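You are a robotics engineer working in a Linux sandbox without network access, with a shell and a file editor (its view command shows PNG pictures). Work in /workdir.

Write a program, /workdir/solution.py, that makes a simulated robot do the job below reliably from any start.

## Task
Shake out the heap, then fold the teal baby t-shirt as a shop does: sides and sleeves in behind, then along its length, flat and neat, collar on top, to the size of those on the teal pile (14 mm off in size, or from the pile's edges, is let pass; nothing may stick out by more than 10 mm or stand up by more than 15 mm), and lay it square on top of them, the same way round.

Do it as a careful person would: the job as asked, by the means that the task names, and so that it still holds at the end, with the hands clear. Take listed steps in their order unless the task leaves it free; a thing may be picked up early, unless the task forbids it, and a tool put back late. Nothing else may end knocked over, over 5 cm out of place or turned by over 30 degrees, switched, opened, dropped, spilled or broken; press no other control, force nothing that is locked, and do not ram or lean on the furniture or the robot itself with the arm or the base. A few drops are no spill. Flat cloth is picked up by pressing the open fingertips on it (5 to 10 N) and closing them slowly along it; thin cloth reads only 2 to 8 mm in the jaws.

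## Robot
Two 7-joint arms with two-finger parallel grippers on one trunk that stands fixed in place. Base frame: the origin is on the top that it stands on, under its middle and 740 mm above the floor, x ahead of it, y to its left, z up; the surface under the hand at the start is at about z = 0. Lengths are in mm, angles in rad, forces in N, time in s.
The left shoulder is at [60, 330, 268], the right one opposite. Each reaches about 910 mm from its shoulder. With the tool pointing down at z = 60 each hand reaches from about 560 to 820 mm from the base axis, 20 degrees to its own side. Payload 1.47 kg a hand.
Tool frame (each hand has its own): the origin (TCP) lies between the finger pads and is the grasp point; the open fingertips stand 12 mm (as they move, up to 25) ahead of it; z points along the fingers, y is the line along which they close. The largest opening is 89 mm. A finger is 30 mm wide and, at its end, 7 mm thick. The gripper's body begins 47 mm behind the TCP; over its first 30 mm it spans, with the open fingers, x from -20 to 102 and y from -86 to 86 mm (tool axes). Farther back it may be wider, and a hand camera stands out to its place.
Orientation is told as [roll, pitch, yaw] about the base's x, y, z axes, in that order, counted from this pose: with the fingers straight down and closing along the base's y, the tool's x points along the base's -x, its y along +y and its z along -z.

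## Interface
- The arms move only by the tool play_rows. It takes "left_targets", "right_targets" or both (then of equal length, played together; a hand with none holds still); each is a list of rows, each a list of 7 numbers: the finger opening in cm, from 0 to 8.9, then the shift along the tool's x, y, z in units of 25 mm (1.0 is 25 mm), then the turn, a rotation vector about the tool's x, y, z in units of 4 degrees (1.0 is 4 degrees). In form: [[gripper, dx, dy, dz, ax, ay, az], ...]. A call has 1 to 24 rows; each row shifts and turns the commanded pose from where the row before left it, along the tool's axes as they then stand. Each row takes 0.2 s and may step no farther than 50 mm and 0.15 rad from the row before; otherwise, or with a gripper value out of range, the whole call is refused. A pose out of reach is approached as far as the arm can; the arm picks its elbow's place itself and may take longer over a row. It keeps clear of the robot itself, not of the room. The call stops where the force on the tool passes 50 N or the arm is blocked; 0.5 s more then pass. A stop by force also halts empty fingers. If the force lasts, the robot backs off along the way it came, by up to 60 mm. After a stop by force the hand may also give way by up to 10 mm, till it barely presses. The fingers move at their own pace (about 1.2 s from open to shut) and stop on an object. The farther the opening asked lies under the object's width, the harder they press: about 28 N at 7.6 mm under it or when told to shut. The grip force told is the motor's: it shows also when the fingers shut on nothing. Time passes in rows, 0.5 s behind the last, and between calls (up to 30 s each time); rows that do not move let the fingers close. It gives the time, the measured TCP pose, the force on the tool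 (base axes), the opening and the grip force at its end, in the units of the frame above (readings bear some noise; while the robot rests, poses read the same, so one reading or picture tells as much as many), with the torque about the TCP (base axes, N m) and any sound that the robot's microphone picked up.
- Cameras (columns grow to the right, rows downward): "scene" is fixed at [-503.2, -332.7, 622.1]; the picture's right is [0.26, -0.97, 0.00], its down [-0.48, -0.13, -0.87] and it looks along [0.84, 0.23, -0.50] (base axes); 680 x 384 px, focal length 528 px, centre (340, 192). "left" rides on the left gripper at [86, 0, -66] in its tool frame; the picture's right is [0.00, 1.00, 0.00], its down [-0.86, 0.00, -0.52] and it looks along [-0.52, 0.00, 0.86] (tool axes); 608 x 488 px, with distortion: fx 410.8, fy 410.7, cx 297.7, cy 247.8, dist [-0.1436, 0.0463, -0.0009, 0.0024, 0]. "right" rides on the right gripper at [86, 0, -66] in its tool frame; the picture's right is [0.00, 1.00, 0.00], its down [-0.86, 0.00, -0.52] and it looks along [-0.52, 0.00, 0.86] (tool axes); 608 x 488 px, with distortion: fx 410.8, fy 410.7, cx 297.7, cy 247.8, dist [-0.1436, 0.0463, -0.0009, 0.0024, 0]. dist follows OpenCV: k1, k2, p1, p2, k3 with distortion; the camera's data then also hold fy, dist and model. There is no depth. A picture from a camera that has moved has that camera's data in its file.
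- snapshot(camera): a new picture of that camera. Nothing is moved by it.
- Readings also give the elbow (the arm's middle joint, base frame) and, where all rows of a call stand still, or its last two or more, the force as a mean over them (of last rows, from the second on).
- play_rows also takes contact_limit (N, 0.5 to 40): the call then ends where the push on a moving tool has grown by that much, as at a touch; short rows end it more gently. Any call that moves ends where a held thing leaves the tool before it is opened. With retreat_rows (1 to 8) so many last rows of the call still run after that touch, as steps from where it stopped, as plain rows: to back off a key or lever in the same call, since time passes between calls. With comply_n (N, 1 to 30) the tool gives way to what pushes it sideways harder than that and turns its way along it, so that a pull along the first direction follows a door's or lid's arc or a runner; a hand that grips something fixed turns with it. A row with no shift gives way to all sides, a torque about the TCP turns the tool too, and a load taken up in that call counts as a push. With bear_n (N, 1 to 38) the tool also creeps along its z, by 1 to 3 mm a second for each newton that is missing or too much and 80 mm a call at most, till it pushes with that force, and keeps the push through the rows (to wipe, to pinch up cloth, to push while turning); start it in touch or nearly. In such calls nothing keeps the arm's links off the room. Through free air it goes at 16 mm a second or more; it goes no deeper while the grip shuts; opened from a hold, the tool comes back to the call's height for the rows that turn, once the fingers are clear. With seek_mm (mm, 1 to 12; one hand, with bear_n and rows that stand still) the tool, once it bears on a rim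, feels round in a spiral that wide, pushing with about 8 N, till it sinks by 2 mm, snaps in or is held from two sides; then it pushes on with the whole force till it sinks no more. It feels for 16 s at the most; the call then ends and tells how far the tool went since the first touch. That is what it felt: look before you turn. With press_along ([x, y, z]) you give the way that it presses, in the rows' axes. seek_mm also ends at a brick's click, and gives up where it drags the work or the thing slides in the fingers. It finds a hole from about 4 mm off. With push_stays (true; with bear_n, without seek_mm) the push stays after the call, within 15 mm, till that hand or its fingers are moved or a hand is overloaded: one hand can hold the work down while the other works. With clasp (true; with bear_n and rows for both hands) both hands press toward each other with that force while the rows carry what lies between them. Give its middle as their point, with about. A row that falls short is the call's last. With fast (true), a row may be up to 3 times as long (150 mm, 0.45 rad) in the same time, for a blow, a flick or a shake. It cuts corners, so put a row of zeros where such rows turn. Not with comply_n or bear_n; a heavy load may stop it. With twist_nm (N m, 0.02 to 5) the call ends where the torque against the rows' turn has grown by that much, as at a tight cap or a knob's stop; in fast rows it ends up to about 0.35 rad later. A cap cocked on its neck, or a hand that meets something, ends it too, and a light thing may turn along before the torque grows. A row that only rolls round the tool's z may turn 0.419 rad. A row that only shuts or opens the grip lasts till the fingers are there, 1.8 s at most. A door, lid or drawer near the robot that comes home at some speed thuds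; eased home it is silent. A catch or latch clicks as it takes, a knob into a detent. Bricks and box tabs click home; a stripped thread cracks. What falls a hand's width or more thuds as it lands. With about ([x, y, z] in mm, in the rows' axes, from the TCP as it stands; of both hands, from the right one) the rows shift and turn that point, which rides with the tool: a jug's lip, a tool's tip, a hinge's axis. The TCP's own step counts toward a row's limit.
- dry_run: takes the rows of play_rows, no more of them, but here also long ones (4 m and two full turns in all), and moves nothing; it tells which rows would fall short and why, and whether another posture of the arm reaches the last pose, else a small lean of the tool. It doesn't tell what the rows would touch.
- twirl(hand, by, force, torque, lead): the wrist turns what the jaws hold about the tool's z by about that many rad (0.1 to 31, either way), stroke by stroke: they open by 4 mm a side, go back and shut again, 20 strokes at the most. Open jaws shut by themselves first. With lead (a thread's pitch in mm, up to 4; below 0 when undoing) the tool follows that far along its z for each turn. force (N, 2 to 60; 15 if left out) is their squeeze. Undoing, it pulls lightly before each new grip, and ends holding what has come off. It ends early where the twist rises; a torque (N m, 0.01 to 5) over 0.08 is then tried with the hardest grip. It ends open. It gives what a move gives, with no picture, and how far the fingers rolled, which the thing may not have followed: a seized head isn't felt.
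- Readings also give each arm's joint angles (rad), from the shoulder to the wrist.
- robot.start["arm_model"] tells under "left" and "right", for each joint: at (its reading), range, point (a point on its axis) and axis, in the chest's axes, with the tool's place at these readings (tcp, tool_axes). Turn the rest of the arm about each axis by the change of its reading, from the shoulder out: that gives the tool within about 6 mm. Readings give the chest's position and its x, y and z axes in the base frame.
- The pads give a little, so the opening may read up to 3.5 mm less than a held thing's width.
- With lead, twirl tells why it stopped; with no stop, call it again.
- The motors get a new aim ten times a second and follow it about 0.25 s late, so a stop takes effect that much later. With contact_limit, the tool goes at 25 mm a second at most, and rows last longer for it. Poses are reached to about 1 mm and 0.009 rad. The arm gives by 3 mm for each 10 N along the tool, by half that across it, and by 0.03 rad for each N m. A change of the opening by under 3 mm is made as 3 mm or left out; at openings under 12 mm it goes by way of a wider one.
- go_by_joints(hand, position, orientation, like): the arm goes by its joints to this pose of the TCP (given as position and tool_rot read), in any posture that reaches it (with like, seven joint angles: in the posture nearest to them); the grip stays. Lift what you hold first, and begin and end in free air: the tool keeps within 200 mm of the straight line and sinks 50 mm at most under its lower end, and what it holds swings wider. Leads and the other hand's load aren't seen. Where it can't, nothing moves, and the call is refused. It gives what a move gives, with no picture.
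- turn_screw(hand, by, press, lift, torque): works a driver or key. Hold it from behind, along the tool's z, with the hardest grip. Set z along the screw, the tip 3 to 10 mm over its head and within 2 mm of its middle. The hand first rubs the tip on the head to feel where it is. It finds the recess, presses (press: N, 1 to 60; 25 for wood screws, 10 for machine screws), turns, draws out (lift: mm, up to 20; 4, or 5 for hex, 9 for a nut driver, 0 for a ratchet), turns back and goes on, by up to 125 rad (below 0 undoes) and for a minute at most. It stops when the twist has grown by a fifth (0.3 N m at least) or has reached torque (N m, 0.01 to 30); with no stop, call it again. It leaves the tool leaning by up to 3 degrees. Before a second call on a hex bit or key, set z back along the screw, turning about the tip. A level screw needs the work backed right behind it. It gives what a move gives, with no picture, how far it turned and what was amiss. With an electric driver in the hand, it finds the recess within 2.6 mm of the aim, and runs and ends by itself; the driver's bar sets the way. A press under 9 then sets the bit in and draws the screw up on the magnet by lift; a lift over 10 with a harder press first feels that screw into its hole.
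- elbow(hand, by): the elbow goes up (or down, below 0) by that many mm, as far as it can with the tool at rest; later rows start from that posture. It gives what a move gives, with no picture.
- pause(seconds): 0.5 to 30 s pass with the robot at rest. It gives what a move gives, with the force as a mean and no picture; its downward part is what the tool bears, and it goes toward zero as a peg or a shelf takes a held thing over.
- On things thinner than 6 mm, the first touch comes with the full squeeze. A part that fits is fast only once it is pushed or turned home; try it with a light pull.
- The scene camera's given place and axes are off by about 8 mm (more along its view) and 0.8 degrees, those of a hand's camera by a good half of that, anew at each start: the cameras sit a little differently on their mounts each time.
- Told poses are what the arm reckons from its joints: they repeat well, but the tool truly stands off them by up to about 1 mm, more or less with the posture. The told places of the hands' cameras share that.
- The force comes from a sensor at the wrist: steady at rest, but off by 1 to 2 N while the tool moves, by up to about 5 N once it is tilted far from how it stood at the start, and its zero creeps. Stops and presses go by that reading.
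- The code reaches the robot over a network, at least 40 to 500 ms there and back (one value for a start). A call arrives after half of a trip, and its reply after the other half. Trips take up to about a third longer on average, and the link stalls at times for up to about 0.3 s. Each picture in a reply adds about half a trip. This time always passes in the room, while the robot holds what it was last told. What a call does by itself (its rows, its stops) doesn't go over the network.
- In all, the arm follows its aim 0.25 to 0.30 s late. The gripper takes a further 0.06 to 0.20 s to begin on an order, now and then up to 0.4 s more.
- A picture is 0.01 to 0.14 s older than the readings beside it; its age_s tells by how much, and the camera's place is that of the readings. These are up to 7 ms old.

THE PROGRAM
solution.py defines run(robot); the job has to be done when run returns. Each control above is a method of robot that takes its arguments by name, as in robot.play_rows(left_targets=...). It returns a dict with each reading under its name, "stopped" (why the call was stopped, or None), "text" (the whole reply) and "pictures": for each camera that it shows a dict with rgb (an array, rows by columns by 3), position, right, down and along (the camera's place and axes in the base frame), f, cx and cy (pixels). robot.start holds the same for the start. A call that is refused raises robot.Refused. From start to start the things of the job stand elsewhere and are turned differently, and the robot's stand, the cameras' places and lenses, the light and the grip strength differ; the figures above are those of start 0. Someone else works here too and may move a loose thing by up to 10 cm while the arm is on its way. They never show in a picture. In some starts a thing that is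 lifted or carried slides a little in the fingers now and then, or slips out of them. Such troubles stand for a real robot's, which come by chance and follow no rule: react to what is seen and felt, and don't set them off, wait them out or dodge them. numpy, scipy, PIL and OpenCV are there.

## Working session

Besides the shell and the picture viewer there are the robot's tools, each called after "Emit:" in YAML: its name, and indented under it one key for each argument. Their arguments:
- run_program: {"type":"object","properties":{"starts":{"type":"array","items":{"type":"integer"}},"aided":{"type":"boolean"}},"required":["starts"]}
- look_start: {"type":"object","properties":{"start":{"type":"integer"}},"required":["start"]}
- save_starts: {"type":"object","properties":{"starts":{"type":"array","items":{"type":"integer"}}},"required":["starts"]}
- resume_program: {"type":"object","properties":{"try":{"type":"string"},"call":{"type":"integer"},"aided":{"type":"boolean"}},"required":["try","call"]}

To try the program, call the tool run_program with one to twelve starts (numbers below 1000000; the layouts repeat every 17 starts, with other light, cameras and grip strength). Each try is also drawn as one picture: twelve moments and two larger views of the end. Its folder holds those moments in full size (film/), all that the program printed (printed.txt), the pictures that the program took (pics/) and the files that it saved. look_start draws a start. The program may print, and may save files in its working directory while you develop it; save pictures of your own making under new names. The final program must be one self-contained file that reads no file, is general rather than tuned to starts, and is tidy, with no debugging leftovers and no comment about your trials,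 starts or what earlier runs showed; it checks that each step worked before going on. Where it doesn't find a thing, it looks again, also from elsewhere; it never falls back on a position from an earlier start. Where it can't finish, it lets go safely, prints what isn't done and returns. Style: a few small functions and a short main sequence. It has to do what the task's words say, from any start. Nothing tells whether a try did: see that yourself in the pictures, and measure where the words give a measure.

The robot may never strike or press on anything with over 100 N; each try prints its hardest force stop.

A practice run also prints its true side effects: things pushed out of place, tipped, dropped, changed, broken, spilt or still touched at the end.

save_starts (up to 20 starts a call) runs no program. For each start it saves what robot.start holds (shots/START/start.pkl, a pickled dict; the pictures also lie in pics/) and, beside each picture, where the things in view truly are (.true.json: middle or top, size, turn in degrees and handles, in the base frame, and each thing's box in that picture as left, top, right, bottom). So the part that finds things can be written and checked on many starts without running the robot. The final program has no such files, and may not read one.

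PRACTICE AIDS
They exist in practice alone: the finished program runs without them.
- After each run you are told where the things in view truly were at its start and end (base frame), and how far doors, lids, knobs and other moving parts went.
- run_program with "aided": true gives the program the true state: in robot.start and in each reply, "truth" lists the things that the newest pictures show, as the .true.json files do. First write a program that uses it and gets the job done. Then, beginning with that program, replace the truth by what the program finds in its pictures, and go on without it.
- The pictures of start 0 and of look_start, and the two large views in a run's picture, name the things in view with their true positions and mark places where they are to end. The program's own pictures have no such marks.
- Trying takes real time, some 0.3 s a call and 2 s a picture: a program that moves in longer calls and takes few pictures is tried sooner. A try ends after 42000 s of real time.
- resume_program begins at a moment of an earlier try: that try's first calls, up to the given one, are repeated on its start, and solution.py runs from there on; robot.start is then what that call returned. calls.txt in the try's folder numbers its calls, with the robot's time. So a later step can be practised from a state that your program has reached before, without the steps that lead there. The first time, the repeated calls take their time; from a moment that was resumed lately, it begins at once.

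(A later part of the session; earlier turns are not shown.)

```bash
cd /workdir/dev; cat p1_motion.py p2_vision.py
```

```text
from itertools import permutations, product

import cv2
import numpy as np
from scipy.ndimage import distance_transform_edt, gaussian_filter1d, map_coordinates, maximum_filter1d
from scipy.optimize import least_squares
from scipy.spatial.transform import Rotation

# Lengths are in mm and angles in degrees. A hand's pose is [x, y, z, yaw, lean x, lean y, opening]: the point
# between its fingertips, the heading that its camera looks toward, and the way that its wrist leans.
HANDS = ("left", "right")
SIDE = {"left": 1, "right": -1}
BASE = {"left": np.array([60.0, 330.0]), "right": np.array([60.0, -330.0])}
CAMERA = np.array([86.0, 0.0, -66.0])
OPEN = 89.0
PARKS = {hand: np.array([260, 460 * SIDE[hand], 328, 180, 0, 0, OPEN]) for hand in HANDS}
# Spheres (x, y, z, radius) that cover a hand, in its tool frame; the last two move out with the fingers.
HAND_SHAPE = np.array([[0, 0, 0, 20], [0, 0, -75, 55], [88, 0, -68, 28], [-15, 0, -125, 48], [0, 0, -180, 45],
                       [0, 20, -62, 24], [0, -20, -62, 24]])
# The robot's mast and arm bases as upright cylinders (x, y, radius, height).
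POSTS = np.array([[0, 0, 25, 600], [0, 0, 50, 70], [48, 0, 32, 105], [60, 330, 60, 330], [60, -330, 60, 330]])

# The flat shirt's outline as (distance from the hem, distance from the middle line).
HALF_PATTERN = np.array([[0, 126], [188, 129], [182, 168], [245, 205], [298, 114], [320, 65], [336, 45]])
PATTERN = np.vstack([HALF_PATTERN, [[324, 0]], HALF_PATTERN[::-1] * [1, -1]]).astype(float)
HEM, LENGTH = 252.0, 336.0


class Setback(Exception):
    """A step did not work as planned."""


# ---------------------------------------------------------------- geometry

def norm(v):
    return np.linalg.norm(v, axis=-1)


def unit(v):
    return np.asarray(v, float) / max(norm(v), 1e-9)


def heading(v):
    return np.degrees(np.arctan2(v[1], v[0]))


def direction(angle):
    return np.array([np.cos(np.radians(angle)), np.sin(np.radians(angle))])


def across(v):
    return np.array([-v[1], v[0]])


def wrap(angle, period=360):
    return (angle + period / 2) % period - period / 2


def pose(at, z, yaw, opening=0.0, lean=(0, 0)):
    return np.array([at[0], at[1], z, yaw, *lean, opening], float)


def moved(p, by=(0, 0), dz=0.0, opening=None):
    return np.r_[p[:3] + [*by, dz], p[3:6], p[6] if opening is None else opening]


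def turning(*angles):
    return cv2.Rodrigues(np.radians(angles))[0]


def attitude(p):
    return turning(-p[5], p[4], 0) @ turning(0, 0, p[3])


def tool_axes(p):
    return attitude(p) * [-1, 1, -1]


def on_tool(p, points=(0, 0, 0)):
    """Where points of the tool frame are at a pose. The fingertips stand farther ahead as they close."""
    tips = np.sqrt(52.3 ** 2 - (p[6] / 2 - 10) ** 2) - 26.9
    return p[:3] + np.subtract(points, [0, 0, tips]) @ tool_axes(p).T


def spheres(p):
    return on_tool(p, HAND_SHAPE[:, :3] * [1, 1 + p[6] / 40, 1])


def easy_yaw(hand, at):
    """The yaw at which the wrist is in the middle of its range."""
    return 180 + heading(np.asarray(at)[:2] - BASE[hand])


def wrist_yaw(hand, at, yaw):
    return easy_yaw(hand, at) + wrap(yaw - easy_yaw(hand, at))


def view_pose(at, height, yaw, tilt=20.0):
    """The pose that puts the hand's camera at this height over a point."""
    p = pose(at, height, yaw, OPEN, tilt * direction(yaw))
    p[:3] += p[:3] - on_tool(p, CAMERA)
    return p


def arc(hand, start, goal, count):
    """Poses on the way from one to another that bends round the arm's base."""
    ends = np.array([start[:2], goal[:2]]) - BASE[hand]
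    way = np.linspace(start, goal, count + 1)
    way[:, :2] = BASE[hand] + (np.linspace(*norm(ends), count + 1) * direction(np.linspace(*heading(ends.T), count + 1))).T
    return way[1:]


def reach_margin(hand, p):
    """By how many mm, or degrees of the wrist, a pose lies inside the arm's range."""
    wrist = on_tool(p, [0, 0, -247]) - [*BASE[hand], 268]
    out, up = norm(wrist[:2]) - 76, wrist[2]
    span = np.hypot(out, up)
    upper_arm = np.arctan2(up, out) + np.arccos(np.clip((298 ** 2 + span ** 2 - 351 ** 2) / (596 * span), -1, 1))
    elbow = BASE[hand] + 298 * np.cos(upper_arm) * unit(wrist[:2])
    mast = min(norm(np.linspace(BASE[hand], p[:2], 25)).min() - 75, norm(elbow) - 85)
    other = (norm(spheres(p)[:, :2] - BASE[hand] * [1, -1]) - HAND_SHAPE[:, 3]).min() - 125
    return min(span - 135, 640 - span, mast, other, 2 * (171 - abs(p[3] - easy_yaw(hand, p))))


def within_reach(hand, p):
    """The pose, leaned with its fingertips level if it lies too near the arm's base."""
    if reach_margin(hand, p) > 8:
        return p
    leaned = [p + [0, 0, 0.17 * abs(tilt), 0, *(tilt * direction(p[3])), 0] for tilt in (0, 4, -4, 8, -8)]
    return max(leaned, key=lambda q: min(reach_margin(hand, q), 8))


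def post_margin(p, posts=POSTS):
    centres = spheres(p)[:, None]
    beside = norm(centres[..., :2] - posts[:, :2]) - posts[:, 2]
    above = np.maximum(centres[..., 2] - posts[:, 3], 0)
    return (np.hypot(np.maximum(beside, 0), above) - HAND_SHAPE[:, 3:]).min()


def pair_margin(left, right):
    """The gap between the two hands, or between the two arms seen from above."""
    hands = norm(spheres(left)[:, None] - spheres(right)) - HAND_SHAPE[:, 3] - HAND_SHAPE[:, 3:]
    arms = [np.linspace(BASE[hand], p[:2], 25) for hand, p in zip(HANDS, (left, right))]
    return min(hands.min(), norm(arms[0][:, None] - arms[1]).min() - 90)


# ---------------------------------------------------------------- motion

class Arms:
    """Moves both hands through waypoints and keeps track of their commanded poses."""

    def __init__(self, robot):
        self.robot, self.reading, self.at = robot, robot.start, {}
        for hand in HANDS:
            where, opening = self.reading[hand + "_position"], self.opening(hand)
            self.at[hand] = pose(where, 0, easy_yaw(hand, where), opening * (opening > 15))
            self.sync(hand)

    def opening(self, hand):
        return self.reading[hand + "_gripper_width"]

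    def sync(self, hand):
        """Take the measured pose as the commanded one."""
        at, turn = self.at[hand], Rotation.from_euler("xyz", self.reading[hand + "_tool_rot"]).as_matrix()
        at[4:6] = unit(turn[:2, 2]) * np.degrees(np.arcsin(norm(turn[:2, 2])))
        at[3] += heading(attitude(at).T @ turn[:, 0])
        at[:3] += self.reading[hand + "_position"] - on_tool(at)

    def rows(self, hand, poses):
        rows = []
        for p in poses:
            axes = tool_axes(self.at[hand])
            shift = (on_tool(p) - on_tool(self.at[hand])) @ axes / 25
            turn = Rotation.from_matrix(axes.T @ tool_axes(p)).as_rotvec(degrees=True) / 4
            rows.append([float(v) for v in (np.clip(p[6] / 10, 0, 8.9), *shift, *turn)])
            self.at[hand] = p.copy()
        return rows

    def move(self, paths, step=45.0, **options):
        """Play the hands' waypoints together, in rows of at most `step` mm."""
        paths = {h: [self.at[h], *np.atleast_2d(np.array(p, float))] for h, p in paths.items()}
        count = max(len(p) for p in paths.values())
        paths = {h: np.array(p + [p[-1]] * (count - len(p))) for h, p in paths.items()}
        turn = 20.0 if step > 49 else 7.0
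        times = []
        for i in range(count - 1):
            shift = max(norm(on_tool(p[i + 1]) - on_tool(p[i])) for p in paths.values())
            angle = max(norm(p[i + 1, 3:6] - p[i, 3:6]) for p in paths.values())
            n = max(1, int(np.ceil(max(shift / step, angle / turn))))
            times += list(i + np.arange(1, n + 1) / n)
        if step > 49:
            options["fast"] = True
        for first in range(0, len(times), 24):
            rows = {h + "_targets": self.rows(h, np.array([np.interp(times[first:first + 24], range(count), c)
                                                           for c in p.T]).T) for h, p in paths.items()}
            self.reading = self.robot.play_rows(**rows, **options)
            if not self.arrived(paths, "contact_limit" in options):
                break

    def arrived(self, hands, may_touch):
        stopped = self.reading["stopped"]
        for hand in hands:
            miss = norm(self.reading[hand + "_position"] - on_tool(self.at[hand]))
            if stopped or miss > 4 + 0.4 * norm(self.reading[hand + "_ft_force"]):
                self.sync(hand)
                if not stopped and miss > 15:
                    stopped = f"the {hand} hand fell short by {miss:.0f} mm"
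        if stopped and not (may_touch and "as was asked" in stopped):
            raise Setback(stopped)
        return not stopped

    def swing(self, hand, goal):
        """Go by the joints, so that the elbow ends above the line from the arm's base to its hand."""
        goal, easy = moved(goal, opening=self.at[hand][6]), easy_yaw(hand, goal)
        like = np.radians([SIDE[hand] * (180 - easy), 0, 0, 115, 0, 80, SIDE[hand] * (goal[3] - easy)])
        try:
            self.reading = self.robot.go_by_joints(hand=hand, position=on_tool(goal).tolist(), like=like.tolist(),
                                                   orientation=Rotation.from_matrix(attitude(goal)).as_euler("xyz").tolist())
        except self.robot.Refused:
            return self.move({hand: arc(hand, self.at[hand], goal, 12)})
        self.at[hand] = goal
        self.arrived([hand], False)


# ---------------------------------------------------------------- seeing

def project(picture, points):
    """Pixel places of points in the base frame."""
    rays = (points - picture["position"]) @ camera_axes(picture)
    x, y = rays[..., 0] / rays[..., 2], rays[..., 1] / rays[..., 2]
    k1, k2, p1, p2, _ = picture["dist"]
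    r2 = x * x + y * y
    scale = np.where((rays[..., 2] > 1) & (r2 < 1.5), 1 + k1 * r2 + k2 * r2 * r2, 1e3)
    u = picture["cx"] + picture["f"] * (x * scale + 2 * p1 * x * y + p2 * (r2 + 2 * x * x))
    v = picture["cy"] + picture["fy"] * (y * scale + 2 * p2 * x * y + p1 * (r2 + 2 * y * y))
    return u.astype(np.float32), v.astype(np.float32)


def camera_axes(picture):
    return np.array([picture[name] for name in ("right", "down", "along")]).T


def remounted(picture, error):
    """The picture with its camera shifted and turned by `error`, given in the camera's axes."""
    axes = camera_axes(picture)
    right, down, along = (axes @ Rotation.from_rotvec(error[3:], degrees=True).as_matrix()).T
    return dict(picture, position=picture["position"] + axes @ error[:3], right=right, down=down, along=along)


class TopView:
    """A picture redrawn on the level z, one pixel to the mm: pixel = (x, y) - origin."""

    def __init__(self, picture, centre, z=2.0, half=(330, 330)):
        self.picture, self.origin, self.level = picture, np.round(centre[:2]) - half, z
        x, y = np.meshgrid(*(first + np.arange(2 * h) for first, h in zip(self.origin, half)))
        u, v = project(picture, np.dstack([x, y, np.full(x.shape, z)]))
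        rgb = np.ascontiguousarray(picture["rgb"])
        self.rgb = cv2.remap(rgb, u, v, cv2.INTER_LINEAR)
        fingers = cv2.blur(rgb.max(2), (5, 5)) < 55
        fingers[:rgb.shape[0] * 2 // 3] = False
        clear = ~grow(opened(fingers, 5), 6)
        self.seen = grow(cv2.remap(clear.astype(np.uint8), u, v, cv2.INTER_NEAREST), -2)
        smooth = cv2.GaussianBlur(self.rgb.astype(np.float32), (0, 0), 1.2)
        self.light = smooth.mean(2)
        red, green, blue = np.moveaxis(smooth / (3 * self.light[..., None] + 15), 2, 0)
        self.yellowness = (red + green) / 2 - blue
        wood = self.seen & (self.yellowness > 0.07)
        self.greenness = green - red - (np.median((green - red)[wood]) if wood.any() else -0.07)
        self.tint = self.yellowness - (np.median(self.yellowness[wood]) if wood.any() else 0.12)
        self.teal = self.seen & (self.greenness > 0.095)

    def grain(self, scale=6):
        """Local contrast, free of shading."""
        level = np.log(self.light + 10)
        return level - cv2.GaussianBlur(level, (0, 0), scale)

    def bare_table(self):
        rough = cv2.blur(np.abs(self.grain()), (13, 13)) > 0.05
        return opened(self.seen & (self.greenness < 0.04) & (self.yellowness > 0.04) & ~rough, 8)

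    def raised(self, mask, z):
        """Where the lines of sight onto a mask pass through the level z."""
        *foot, height = self.picture["position"] - [*self.origin, 0]
        shrink = cv2.getRotationMatrix2D(tuple(foot), 0, 1 - z / height)
        return cv2.warpAffine(mask.astype(np.uint8), shrink, mask.shape[::-1]) > 0


def grow(mask, by):
    """Widen a mask by some mm, or shrink it if `by` is negative."""
    disc = cv2.getStructuringElement(cv2.MORPH_ELLIPSE, (2 * abs(by) + 1,) * 2)
    return (cv2.dilate if by > 0 else cv2.erode)(mask.astype(np.uint8), disc) > 0


def opened(mask, by):
    return grow(grow(mask, -by), by)


def outlines(mask, least=6000):
    found = cv2.findContours(mask.astype(np.uint8), cv2.RETR_EXTERNAL, cv2.CHAIN_APPROX_NONE)[0]
    return sorted((c[:, 0] for c in found if cv2.contourArea(c) > least), key=cv2.contourArea, reverse=True)


def filled(polygon, shape):
    return cv2.fillPoly(np.zeros(shape, np.uint8), [np.round(polygon).astype(np.int32)], 1) > 0


def depth_map(mask):
    """How far each pixel lies outside a mask (negative: inside)."""
    return distance_transform_edt(~mask) - distance_transform_edt(mask)


def sample(image, places):
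    x, y = np.moveaxis(np.round(places).astype(int), -1, 0)
    return image[np.clip(y, 0, image.shape[0] - 1), np.clip(x, 0, image.shape[1] - 1)]


def mount_error(pictures, centre):
    """Find how a hand's camera sits on its mount, so that the table agrees in all its pictures."""
    error = np.zeros(6)
    for _ in range(2):
        views = [TopView(remounted(p, error), centre, 0) for p in pictures]
        layers = [(v.grain(), grow(v.bare_table(), -26)) for v in views]
        pairs = [(a, b, matches(*layers[a], *layers[b])) for a in range(len(views)) for b in range(a)]
        pairs = [(views[a].picture, views[b].picture, m + np.tile(views[0].origin, 2)) for a, b, m in pairs if len(m)]

        def misfit(change):
            gaps = [landing(a, m[:, :2], change) - landing(b, m[:, 2:], change) for a, b, m in pairs]
            return np.concatenate([g.ravel() for g in gaps] + [(error + change) / np.repeat([4, 0.5], 3)])

        error = error + least_squares(misfit, np.zeros(6), loss="cauchy").x
    return error


def matches(first, first_ok, second, second_ok, size=24, reach=22):
    """Places (x1, y1, x2, y2) at which the same patch of wood shows in two top views."""
    found, edge = [], size + reach
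    for y, x in np.argwhere((first_ok & second_ok)[edge:-edge:20, edge:-edge:20]) * 20 + edge:
        score = cv2.matchTemplate(second[y - edge:y + edge, x - edge:x + edge],
                                  first[y - size:y + size, x - size:x + size], cv2.TM_CCOEFF_NORMED)
        _, best, _, (dx, dy) = cv2.minMaxLoc(score)
        if best > 0.45:
            found.append([x, y, x + dx - reach, y + dy - reach])
    return np.array(found, float)


def landing(picture, places, change):
    """Where the rays through these places on the table land once the camera is remounted."""
    moved = remounted(picture, change)
    rays = (np.c_[places, np.zeros(len(places))] - picture["position"]) @ camera_axes(picture) @ camera_axes(moved).T
    return (moved["position"] - rays * moved["position"][2] / rays[:, 2:])[:, :2]


class Cloth:
    """The silhouette of one piece of teal cloth in a top view."""

    def __init__(self, view, contour):
        hull = filled(cv2.convexHull(contour)[:, 0], view.seen.shape)
        printed = opened(hull & view.seen & ~view.teal & (np.abs(view.tint) > 0.055), 2)
        contour = outlines(grow(grow(filled(contour, hull.shape) | printed, 2), -2), 0)[0]
        self.view, self.mask = view, filled(contour, hull.shape)
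        self.whole = not (grow(self.mask, 3) & ~view.seen).any()
        self.area = self.mask.sum()
        self.points = np.argwhere(self.mask)[::7, ::-1] + view.origin
        self.centre = self.points.mean(0)
        self.yellow = np.argwhere(self.mask & (view.tint > 0.045))[:, ::-1] + view.origin
        self.face_up = len(self.yellow) > 150
        loop = contour[::1 if cv2.contourArea(contour, True) > 0 else -1] + view.origin
        run = np.cumsum(norm(loop - np.roll(loop, 1, 0)))
        self.outline = np.array([np.interp(np.arange(0, run[-1], 2.0), run, c) for c in loop.T]).T
        self.stitched = self.stitching() > 0.03

    def corners(self, arm=15):
        """Convex corners as (place on the outline, inward direction, turn), the sharpest first."""
        before = self.outline - np.roll(self.outline, arm, 0)
        after = np.roll(self.outline, -arm, 0) - self.outline
        turn = wrap(heading(after.T) - heading(before.T))
        peak = (turn == maximum_filter1d(turn, 2 * arm - 5, mode="wrap")) & (turn > 35)
        order = sorted(np.flatnonzero(peak), key=lambda i: -turn[i])
        return [(i, unit(unit(after[i]) - unit(before[i])), turn[i]) for i in order]

    def stitching(self):
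        """For each place on the outline, how clearly a stitched line runs a finger's width inside it."""
        smooth = gaussian_filter1d(self.outline, 5, axis=0, mode="wrap")
        ahead = np.roll(smooth, -5, 0) - np.roll(smooth, 5, 0)
        inward = (across(ahead.T) / norm(ahead)).T
        places = smooth[:, None] + inward[:, None] * np.arange(4, 29)[:, None] - self.view.origin
        shade = gaussian_filter1d(map_coordinates(self.view.grain(), places.T[::-1], order=1), 6, mode="wrap")
        return (np.minimum(shade[:-10], shade[10:]) - shade[5:-5]).max(0)

    def nearest(self, places):
        """The points of the outline that lie nearest to some places."""
        return self.outline[norm(self.outline - np.array(places)[:, None]).argmin(1)]


class Relief:
    """The height of the surface round a point: the level at which two pictures of it agree."""

    def __init__(self, pictures, centre, floor):
        self.pictures, self.origin = pictures, np.round(centre) - 130
        levels, scores = floor + np.arange(-9, 63, 1.5), []
        for z in levels:
            views = [TopView(p, centre, z, (130, 130)) for p in pictures]
            first, second = (view.grain(3) * grow(view.seen, -8) for view in views)
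            both, *own = (cv2.GaussianBlur(a, (0, 0), 4) for a in (first * second, first ** 2, second ** 2))
            scores.append(both / np.sqrt(own[0] * own[1] + 1e-12))
        self.height, self.sure = levels[np.argmax(scores, 0)], opened(np.max(scores, 0) > 0.65, 5)

    def within(self, frame, size):
        """The measured points (x, y, z) inside a rectangle."""
        points = np.c_[np.argwhere(self.sure)[:, ::-1] + self.origin, self.height[self.sure]]
        return points[(np.abs(frame.local(points[:, :2])) < np.divide(size, 2)).all(1)]


class Frame:
    """A shirt's own axes: `along` runs from the hem to the collar."""

    def __init__(self, origin, along):
        self.origin, self.along, self.side = np.array(origin, float), unit(along), across(unit(along))

    def place(self, local):
        return self.origin + np.array(local, float) @ [self.along, self.side]

    def local(self, place):
        return (place - self.origin) @ np.transpose([self.along, self.side])


def fit_pattern(cloth, guess, length=LENGTH, folded=0):
    """Fit the shirt's outline up to some length, without its sleeves and a folded side, to a silhouette.
    Gives the axes at the middle of the hem, and how far the outline is off."""
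    depth = depth_map(cloth.mask)
    rim = np.concatenate([np.linspace(a, b, int(norm(b - a) / 6), False)
                          for a, b in zip(PATTERN, np.roll(PATTERN, -1, 0))])
    rim = rim[(rim[:, 0] <= length) & (np.abs(rim[:, 1]) < 131) & (folded * rim[:, 1] < 55)]

    def gaps(fit):
        places = Frame(fit[:2], direction(fit[2])).place(rim) - cloth.view.origin
        return map_coordinates(depth, places.T[::-1], order=1, mode="nearest")

    fit = least_squares(gaps, [*guess.origin, heading(guess.along)], loss="soft_l1", f_scale=3).x
    return Frame(fit[:2], direction(fit[2])), np.percentile(np.abs(gaps(fit)), 92)


def fit_body(cloth):
    """Fit the part below the armpits, with the hem toward the robot."""
    return fit_pattern(cloth, Frame([np.percentile(cloth.points[:, 0], 2), cloth.centre[1]], [1, 0]), 170)


def box(cloth, along):
    """The axes at the middle of the rectangle that a folded shirt fills, and its length and width."""
    angle = cv2.minAreaRect(cloth.outline.astype(np.float32))[2]
    frame = Frame(cloth.centre, direction(heading(along) + wrap(angle - heading(along), 90)))
    stations = np.linspace(-45, 45, 7)
    slope = np.polyfit(stations, [np.mean(edges(cloth, frame, at)) for at in stations], 1)[0]
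    frame = Frame(cloth.centre, frame.along + slope * frame.side)
    local = frame.local(cloth.outline)
    low, high = np.median([edges(cloth, frame, at) for at in stations], axis=0)
    first, last = np.percentile(local[:, 0], [3, 99])
    return Frame(frame.place([(first + last) / 2, (low + high) / 2]), frame.along), np.array([last - first, high - low])


def edges(cloth, frame, at):
    """Where the cloth ends on either side, at this distance along the frame."""
    local = frame.local(cloth.outline)
    sides = local[np.abs(local[:, 0] - at) < 5, 1]
    if not len(sides):
        raise Setback("the shirt is not where it should be")
    return sides.min(), sides.max()


def print_direction(cloth):
    """From the bee's body to its wings, which is the way to the collar."""
    view = cloth.view
    wings = grow(cloth.mask, -8) & ~view.teal & (view.tint < -0.07) & (view.light > np.median(view.light[cloth.mask]))
    wings = np.argwhere(opened(wings, 3))[:, ::-1] + view.origin
    if not cloth.face_up or len(wings) < 50:
        raise Setback("the print is not to be seen")
    return unit(wings.mean(0) - cloth.yellow.mean(0))


def patch(view, frame, along, side, layer=None):
    """The grain, or another layer, of a top view between two distances along a frame and to both its sides."""
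    matrix = np.c_[frame.along, frame.side, frame.place([along[0], -side]) - view.origin]
    return cv2.warpAffine(view.grain() if layer is None else layer, matrix, (round(along[1] - along[0]), 2 * side),
                          flags=cv2.WARP_INVERSE_MAP | cv2.INTER_LINEAR)


def recognise(face, view, guess):
    """The axes of the patch `face` where it shows in a top view, and how well it matches."""
    best, found, half = 0, guess, len(face) // 2 + 110
    for turn in np.arange(-30, 31):
        frame = Frame(guess.origin, direction(heading(guess.along) + turn))
        _, score, _, at = cv2.minMaxLoc(cv2.matchTemplate(patch(view, frame, (-half, half), half), face, cv2.TM_CCOEFF_NORMED))
        if score > best:
            best, found = score, Frame(frame.place(np.subtract(at, 110)), frame.along)
    return found, best
```

```bash
cd /workdir/dev; cat p3_cell.py p4_unfold.py
```

```text
# ---------------------------------------------------------------- the robot at its table

def far(start, goal):
    return norm((goal - start)[[0, 1, 3, 4, 5]]) > 95


def raised(poses, heights):
    return {hand: moved(poses[hand], dz=max(0, z - poses[hand][2])) for hand, z in zip(HANDS, heights)}


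class Cell(Arms):
    """The arms with their cameras and what they know of the table."""

    MAP_CENTRE, MAP_HALF = np.array([260.0, -100.0]), (380, 720)

    def __init__(self, robot):
        super().__init__(robot)
        self.mount = {hand: np.zeros(6) for hand in HANDS}
        self.map_origin = self.MAP_CENTRE - self.MAP_HALF
        self.table = self.room = self.spot = self.shirt_at = self.pile_at = self.pile_top = None

    def picture(self, hand):
        return remounted(self.robot.snapshot(camera=hand)["pictures"][hand], self.mount[hand])

    def travel(self, goals):
        """Go to these poses by the safest route through free air; a hand without one keeps out of the way."""
        goals = {**PARKS, **goals}
        routes = [] if any(far(self.at[hand], goals[hand]) for hand in HANDS) else [[goals]]
        for heights, (first, _) in product(((245, 245), (245, 415), (415, 245)), permutations(HANDS)):
            up, aside, over = (raised(poses, heights) for poses in (self.at, PARKS, goals))
            routes += [[up, {**up, first: over[first]}, over, goals],
                       [up, {**up, first: aside[first]}, {**over, first: aside[first]}, over, goals]]
        for stage in min(routes, key=self.risk):
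            for hand in HANDS:
                if far(self.at[hand], stage[hand]):
                    self.swing(hand, stage[hand])
            if max(np.abs(stage[hand] - self.at[hand])[:7 if stage is goals else 6].max() for hand in HANDS) > 0.5:
                self.move(stage, step=80)

    def risk(self, route):
        risk = 0
        for start, goal in zip([self.at] + route, route):
            length = max(norm(goal[hand][:6] - start[hand][:6]) for hand in HANDS)
            if length > 1:
                plan = {hand: arc(hand, start[hand], goal[hand], 12) for hand in HANDS if norm(goal[hand] - start[hand]) > 1}
                margins = self.margins(plan, start, 20)
                risk += np.sum(np.minimum(np.subtract(margins, 15), 0) ** 2) + length + 100
        return risk

    def margins(self, plan, resting, berth=0):
        """The room that the hands have along their tracks: to things, to the ends of their reach, to each other."""
        room = [min(reach_margin(hand, p), self.clearance(p)) for hand in plan for p in plan[hand]]
        count = len(room) // len(plan)
        pairs = zip(*(plan.get(hand, [resting[hand]] * count) for hand in HANDS))
        return room + [pair_margin(*pair) - berth for pair in pairs]

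    def pieces(self, picture, near, z):
        """The pieces of cloth on the table that a picture shows, the nearest to a point first."""
        view = TopView(picture, near, z, (330, 400))
        pieces = [Cloth(view, c) for c in outlines(grow(grow(view.teal, 2), -2))]
        return sorted((c for c in pieces if sample(self.table, c.centre - self.map_origin)),
                      key=lambda c: norm(c.centre - near))

    def look(self, at, height, tilt=20.0):
        """A picture from above a point."""
        hand = "left" if at[1] > -100 else "right"
        poses = [view_pose(np.clip(at, [190, -750], [400, 450]), height, 180 + turn * SIDE[hand], tilt) for turn in (0, -30, -60, -90)]
        self.travel({hand: max(poses, key=lambda p: min(reach_margin(hand, p), self.clearance(p), 15))})
        return self.picture(hand)

    def find(self, near, z, height, not_at=np.inf):
        """The piece of cloth nearest to a point; it is looked for from several places."""
        for attempt in range(5):
            picture = self.look(near + 70 * (attempt > 1) * direction(120 * attempt), min(height + 60 * attempt, 560))
            for cloth in [c for c in self.pieces(picture, near, z) if norm(c.centre - not_at) > 25][:1]:
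                near = cloth.centre
                if cloth.whole or attempt == 4:
                    return cloth
        raise Setback("the cloth is not to be seen")

    def find_shirt(self, z=2.0, height=520):
        cloth = self.find(self.shirt_at, z, height, self.pile_at)
        self.shirt_at = cloth.centre
        return cloth

    def relief(self, at, floor):
        """Two pictures from side by side, and the height of everything round a point."""
        return Relief([self.look(at + [25, aside], floor + 315, 24) for aside in (45, -45)], at, floor)

    def posts(self):
        return np.vstack([POSTS, [*self.pile_at, 115, 50]])

    def clearance(self, p):
        """The gap between a hand and what stands on the table, which is taken to lean away upward."""
        if self.room is None:
            return post_margin(p)
        fingers = Frame(p[:2], direction(p[3])).place(list(product((-15, 15), (-p[6] / 2 - 7, p[6] / 2 + 7))))
        centres = np.vstack([spheres(p), np.c_[fingers, [p[2]] * 4]])
        room = sample(self.room, centres[:, :2] - self.map_origin) - np.r_[HAND_SHAPE[:, 3], [3] * 4]
        return min(post_margin(p, self.posts()), (room + 0.33 * centres[:, 2] + 3 * np.maximum(centres[:, 2] - 320, 0)).min())

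    def assign(self, *choices, need=-8):
        """Give each track of the best choice the hand, and the way round, that leave the most room."""
        plans = []
        for rank, tracks in enumerate(choices):
            for hands, turns in product(permutations(HANDS, len(tracks)), product((0, 180), repeat=len(tracks))):
                plan = {hand: np.array(track) for hand, track in zip(hands, tracks)}
                for (hand, track), turn in zip(plan.items(), turns):
                    middle = track.mean(0)
                    track[:, 3] += wrist_yaw(hand, middle, middle[3] + turn) - middle[3]
                    track[:] = [within_reach(hand, p) for p in track]
                margins = self.margins(plan, PARKS)
                stretch = sum(norm(track[0, :2] - BASE[hand]) for hand, track in plan.items())
                plans.append((min(margins), np.minimum(margins, 40).mean() - 0.005 * sum(turns) - 0.01 * stretch - 2 * rank, plan))
        least, _, plan = max(plans, key=lambda p: 3 * min(p[0], 10) + p[1])
        self.least, self.best = least, plan
        return plan if least > need else None

    def pinch(self, plan, least=1.1):
        """Set the open fingertips on the cloth at each track's first pose, and close them on the way to its second.
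        A hand whose jaws read less than `least` tries again, lower."""
        self.travel({hand: moved(track[0], dz=105) for hand, track in plan.items()})
        closing = ((0, 6), (0, 6), (0, 0), (0, 0), (0.2, 0), (0.4, 0), (0.6, 0), (1, 0))
        unsure = plan
        for lower in (0, 1.2, 2.4):
            self.move({hand: [moved(track[0] + share * (track[1] - track[0]), dz=dz - lower) for share, dz in closing]
                       for hand, track in unsure.items()}, step=12)
            unsure = {hand: track for hand, track in plan.items() if self.opening(hand) < least}
            if not unsure:
                break
        self.check_hold(plan)

    def check_hold(self, hands):
        if any(self.opening(hand) < 1.1 for hand in hands):
            raise Setback("there is no cloth in the jaws")

    def carry(self, plan, first=2, last=None, step=45.0):
        self.move({hand: track[first:last] for hand, track in plan.items()}, step)
        self.check_hold(plan)

    def press(self, hand, p, force):
        """Bring the fingertips down from a pose above the cloth until they press on it."""
        self.travel({hand: moved(p, dz=50)})
        self.move({hand: p}, step=12)
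        self.move({hand: moved(p, dz=-44)}, step=4, contact_limit=force)

    def release(self, hands, way):
        """Open, and in rising brush the held edge out along `way`, as far as there is room."""
        paths = {}
        for hand in hands:
            at = moved(self.at[hand], opening=24)
            brush = way * np.clip(1 + self.clearance(moved(at, way, 10)) / norm(way), 0, 1)
            paths[hand] = [moved(at, share * brush, dz) for share, dz in ((0, 0), (0, 0), (0.6, 2), (1, 25), (1, 110))]
        self.move(paths)

    def let_go(self):
        """Open the jaws, and rise clear of the table."""
        at = {hand: moved(p, opening=max(p[6], 30)) for hand, p in self.at.items()}
        self.move({hand: [p, p, p, moved(p, dz=max(0, 130 - p[2]))] for hand, p in at.items()})


def survey(cell):
    """Look the table over, calibrate the cameras, and find the heap, the pile and room to work."""
    stations = [([280, 100], [280, -520], 520, 180), ([280, 210], [280, -330], 420, 95),
                ([430, 120], [430, -300], 480, 265), ([280, 330], [280, -150], 520, 180)]
    pictures, views = {hand: [] for hand in HANDS}, []
    for *places, height, yaw in stations:
        cell.travel({hand: view_pose(at, height, yaw) for hand, at in zip(HANDS, places)})
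        for hand in HANDS:
            pictures[hand].append(cell.robot.snapshot(camera=hand)["pictures"][hand])
    for hand, y in zip(HANDS, (150, -350)):
        cell.mount[hand] = mount_error(pictures[hand], np.array([260, y]))
        views += [TopView(remounted(p, cell.mount[hand]), cell.MAP_CENTRE, 2, cell.MAP_HALF) for p in pictures[hand]]
    bare = [view.bare_table() for view in views]
    votes = np.sum(bare, axis=0)
    cell.table = filled(cv2.convexHull(np.concatenate(outlines(votes > 0, 20000)))[:, 0], votes.shape)
    teal = opened(np.any([view.teal for view in views], axis=0) & (votes == 0), 6)
    pieces = [c for c in outlines(teal) if cell.table[filled(c, votes.shape)].mean() > 0.7]
    if len(pieces) < 2:
        raise Setback("the shirt and the pile are not both to be seen")
    heap, pile = sorted(pieces[:2], key=lambda c: cv2.contourArea(c) / np.prod(cv2.minAreaRect(c)[1]))
    cell.shirt_at, cell.pile_at = heap.mean(0) + cell.map_origin, pile.mean(0) + cell.map_origin
    clear_below = 2 * votes >= np.sum([view.seen & ~view.teal for view in views], axis=0).clip(1)
    clear_above = np.any([view.raised(mask | view.teal, 70) for view, mask in zip(views, bare)], axis=0)
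    cloth = grow(filled(heap, votes.shape) | filled(cv2.convexHull(pile)[:, 0], votes.shape), 12)
    cell.room = -depth_map(grow(grow(clear_below & clear_above | cloth, 14), -14))
    cell.spot = work_spot(cell)


def work_spot(cell):
    """The middle of the best place to spread the shirt, with its length along x."""
    spots = np.array(list(product(range(200, 330, 2), range(-120, 140, 4))), float)
    shape = PATTERN - [LENGTH / 2, 0]
    rim = np.vstack([shape, -shape, [[-LENGTH / 2, 0], [LENGTH / 2, 0]]])
    places = spots[:, None] + rim
    posts = (norm(places[:, :, None] - cell.posts()[:, :2]) - cell.posts()[:, 2]).min(2)
    room = np.minimum(sample(cell.room, places - cell.map_origin), posts).min(1)
    return spots[np.argmax(np.minimum(room, 25) - 1.5 * np.abs(spots[:, 1]))]


# ---------------------------------------------------------------- shaking out

def grip(at, yaw, opening, slide, z=0.5):
    """The open and the shut pose of a pinch that slides a little as it closes."""
    return [pose(at, z, yaw, opening), pose(at + slide, z, yaw)]


def nip(at, way, opening, lean=0.0, z=0.5):
    """The open and the shut pose of a grip on an edge: one finger stands on `at`, the other comes along `way` to meet it.
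    With a lean, the one stays on the table while the other stands on a thick stack."""
    return [pose(at - way * width / 2, z + (width / 2 + 4) * np.sin(np.radians(lean)), heading(way) + 90, width, -lean * way)
            for width in (opening, 0)]


def shake(cell, hands):
    flicks = [(55, 30), (-55, 30)] * 2 + [(0, 70), (0, -50)] * 2 + [(0, 0)] * 3
    cell.move({hand: [moved(cell.at[hand], (dx, 0), dz) for dx, dz in flicks] for hand in hands}, step=145)


def lift_and_lay(cell, plan, shaken=True):
    """Each track holds the grip, three poses on the way up, and the way down onto the table.
    Gives the place where the hand on the right lets go."""
    if not plan:
        raise Setback("there is no room to lift the shirt")
    cell.pinch(plan)
    cell.carry(plan, last=5)
    if shaken:
        shake(cell, plan)
    cell.carry(plan, first=5)
    track = next(iter(plan.values()))
    cell.release(plan, 22 * unit(track[-1, :2] - track[-2, :2]))
    cell.shirt_at = cell.spot
    return min((track[-1, :2] for track in plan.values()), key=lambda at: at[1])


def one_hand_plan(cell, grasp):
    """Hang the shirt from one grip and draw it out to the left: a tip of it then lies at its right end."""
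    at, z, yaw = grasp[1][:2], grasp[1][2], grasp[1][3]
    start, end = cell.spot - [0, 165], cell.spot + [0, 185]
    lift = grasp + [pose(at, z + 75, yaw), pose(at + 45 * unit(cell.spot - at), 275 + 3 * z, yaw)]
    choices = [[lift + [pose(over, z, turned) for over, z in ((cell.spot, 415), (start, 375), (start, 340), (end, 10))]]
               for turned in yaw + wrap(270 - yaw) + np.array([0, 180, -180])]
    return cell.assign(choices[0]) or cell.assign(*choices[1:])


def one_tip_plan(cell, cloth, skip, near=None):
    """Take the most promising tip that is within reach, or the one nearest to a point."""
    def promise(corner):
        at = cloth.outline[corner[0]]
        stitched = np.take(cloth.stitched, corner[0] + np.arange(-20, 21), mode="wrap").mean()
        return 100 * stitched + corner[2] / 2 + norm(at - cloth.centre) if near is None else -norm(at - near)

    tips = sorted(cloth.corners(), key=promise, reverse=True)
    for i, inward, _ in tips[skip % 3 * (near is None):] + tips:
        at = cloth.outline[i] + 16 * inward
        plan = one_hand_plan(cell, grip(at, heading(inward), 36, 8 * unit(cloth.centre - at)))
        if plan:
            return plan


def two_hand_plan(cell, places, slides, drop, span, start, end):
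    """Tracks that lay out what hangs `drop` mm below two grips, along x between two distances from the work spot."""
    choices, middle = [], places.mean(0)
    turn = wrap(90 - heading(places[1] - places[0]), 180)
    for inset, skew in product((0, 10, 20), (0, 15, 35, -35)):
        first, last = (cell.spot + [x - np.sign(x) * inset / 2, 0] for x in (start, end))
        top = cell.spot + 0.9 * (last - cell.spot)
        way = [(top, drop + 60), (cell.spot, drop + 100), (first, drop + 60), (first, drop + 22), (last, 6.5)]
        choices.append([])
        for place, slide in zip(places, slides):
            aside = span / 2 * direction(heading(place - middle) + turn)
            yaw = heading(middle - place) - skew * np.sign(aside[1])
            choices[-1].append(grip(place, yaw, 30, slide) + [pose(place + 0.7 * (top - middle), 0.67 * drop, yaw)]
                               + [pose(at + aside, z, yaw + turn) for at, z in way])
    return cell.assign(*choices)


def two_tips_plan(cell, cloth, held):
    """Take the tip that hung lowest from the last grip, and the tip that lies farthest from it."""
    lowest = cloth.outline[norm(cloth.outline - held).argmax()]
    tips = lowest, cloth.outline[norm(cloth.outline - lowest).argmax()]
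    places = np.array([at + 13 * unit(cloth.points[norm(cloth.points - at) < 40].mean(0) - at) for at in tips])
    slides, span = [8 * unit(cloth.centre - at) for at in places], norm(places[1] - places[0])
    return two_hand_plan(cell, places, slides, 213.5, span, -172, 68) if span > 200 else None


def lay_by_hem(cell, cloth, frame):
    """Lift the shirt by its hem and draw it toward the robot again."""
    places = cloth.nearest(frame.place([[-20, 146], [-20, -146]])) + 13 * np.outer([-1, 1], frame.side) + 3 * frame.along
    lift_and_lay(cell, two_hand_plan(cell, places, [15 * frame.along] * 2, 293.5, HEM - 26, 170, -150), shaken=False)


def far_end(cloth, frame, side, width):
    """How far the cloth reaches along a frame, in a band beside its middle line."""
    local = frame.local(cloth.outline)
    return np.median(np.sort(local[np.abs(local[:, 1] - side) < width / 2, 0])[-int(0.45 * width):])


def collar_on_top(cloth, frame):
    """Whether the shoulders have flopped onto the shirt, so that the collar's seams show on it."""
    length = far_end(cloth, frame, 0, 100)
    collar, plain = (cv2.GaussianBlur(patch(cloth.view, frame, (at - 25, at + 25), 25), (0, 0), 1).std() for at in (2 * length - 312, 80))
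    return 222 < length < 256 and collar > 1.7 * plain


def turn_collar(cell, cloth, frame):
    """Turn back the shoulders, which have flopped onto the shirt; the fingers skim over the layers under them."""
    starts = {side: frame.place([2 * far_end(cloth, frame, side, 40) - 298, side]) for side in (77, -77)}
    plan = cell.assign(*[[fold_track(start, frame.place([end, side]), 40, 7, arch=1.0, z=6) for side, start in starts.items()]
                         for end in range(313, 272, -8)])
    if not plan:
        raise Setback("there is no room to turn the collar back")
    fold_over(cell, plan, frame.along)


def spread_face_down(cell):
    """Shake the shirt out until it lies flat with its print underneath and its hem toward the robot."""
    last = held = None
    for attempt in range(12):
        cloth = cell.find_shirt()
        body, body_misfit = fit_body(cloth)
        frame, misfit = fit_pattern(cloth, body)
        face_down = body_misfit < 12 and not cloth.face_up
        log("sleeves", np.abs(np.percentile(body.local(cloth.outline)[:, 1], [0, 100])).round(), round(body_misfit), round(misfit), round(far_end(cloth, body, 0, 100)) if face_down else 0, "hem", body.origin.round(), round(heading(body.along)))
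        if face_down and misfit < 12 and far_end(cloth, body, 0, 100) > LENGTH - 6:
            return cloth, frame
        try:
            if face_down and last == "two tips" and collar_on_top(cloth, body):
                log("WAY collar")
                last = "collar"
                turn_collar(cell, cloth, body)
            elif face_down and last != "hem":
                log("WAY hem")
                last = "hem"
                lay_by_hem(cell, cloth, body)
            elif last == "one tip" and body_misfit >= 12:
                log("WAY tips")
                last, held = "two tips", lift_and_lay(cell, two_tips_plan(cell, cloth, held))
            else:
                log("WAY tip")
                sleeve = body.place([250, 230 if face_down else -230]) if body_misfit < 12 else held if last == "two tips" else None
                last, held = "one tip", lift_and_lay(cell, one_tip_plan(cell, cloth, attempt, sleeve))
        except Setback as e:
            log("  SETBACK", e)
            last = None
            cell.let_go()
    raise Setback("the shirt would not spread out flat")
```

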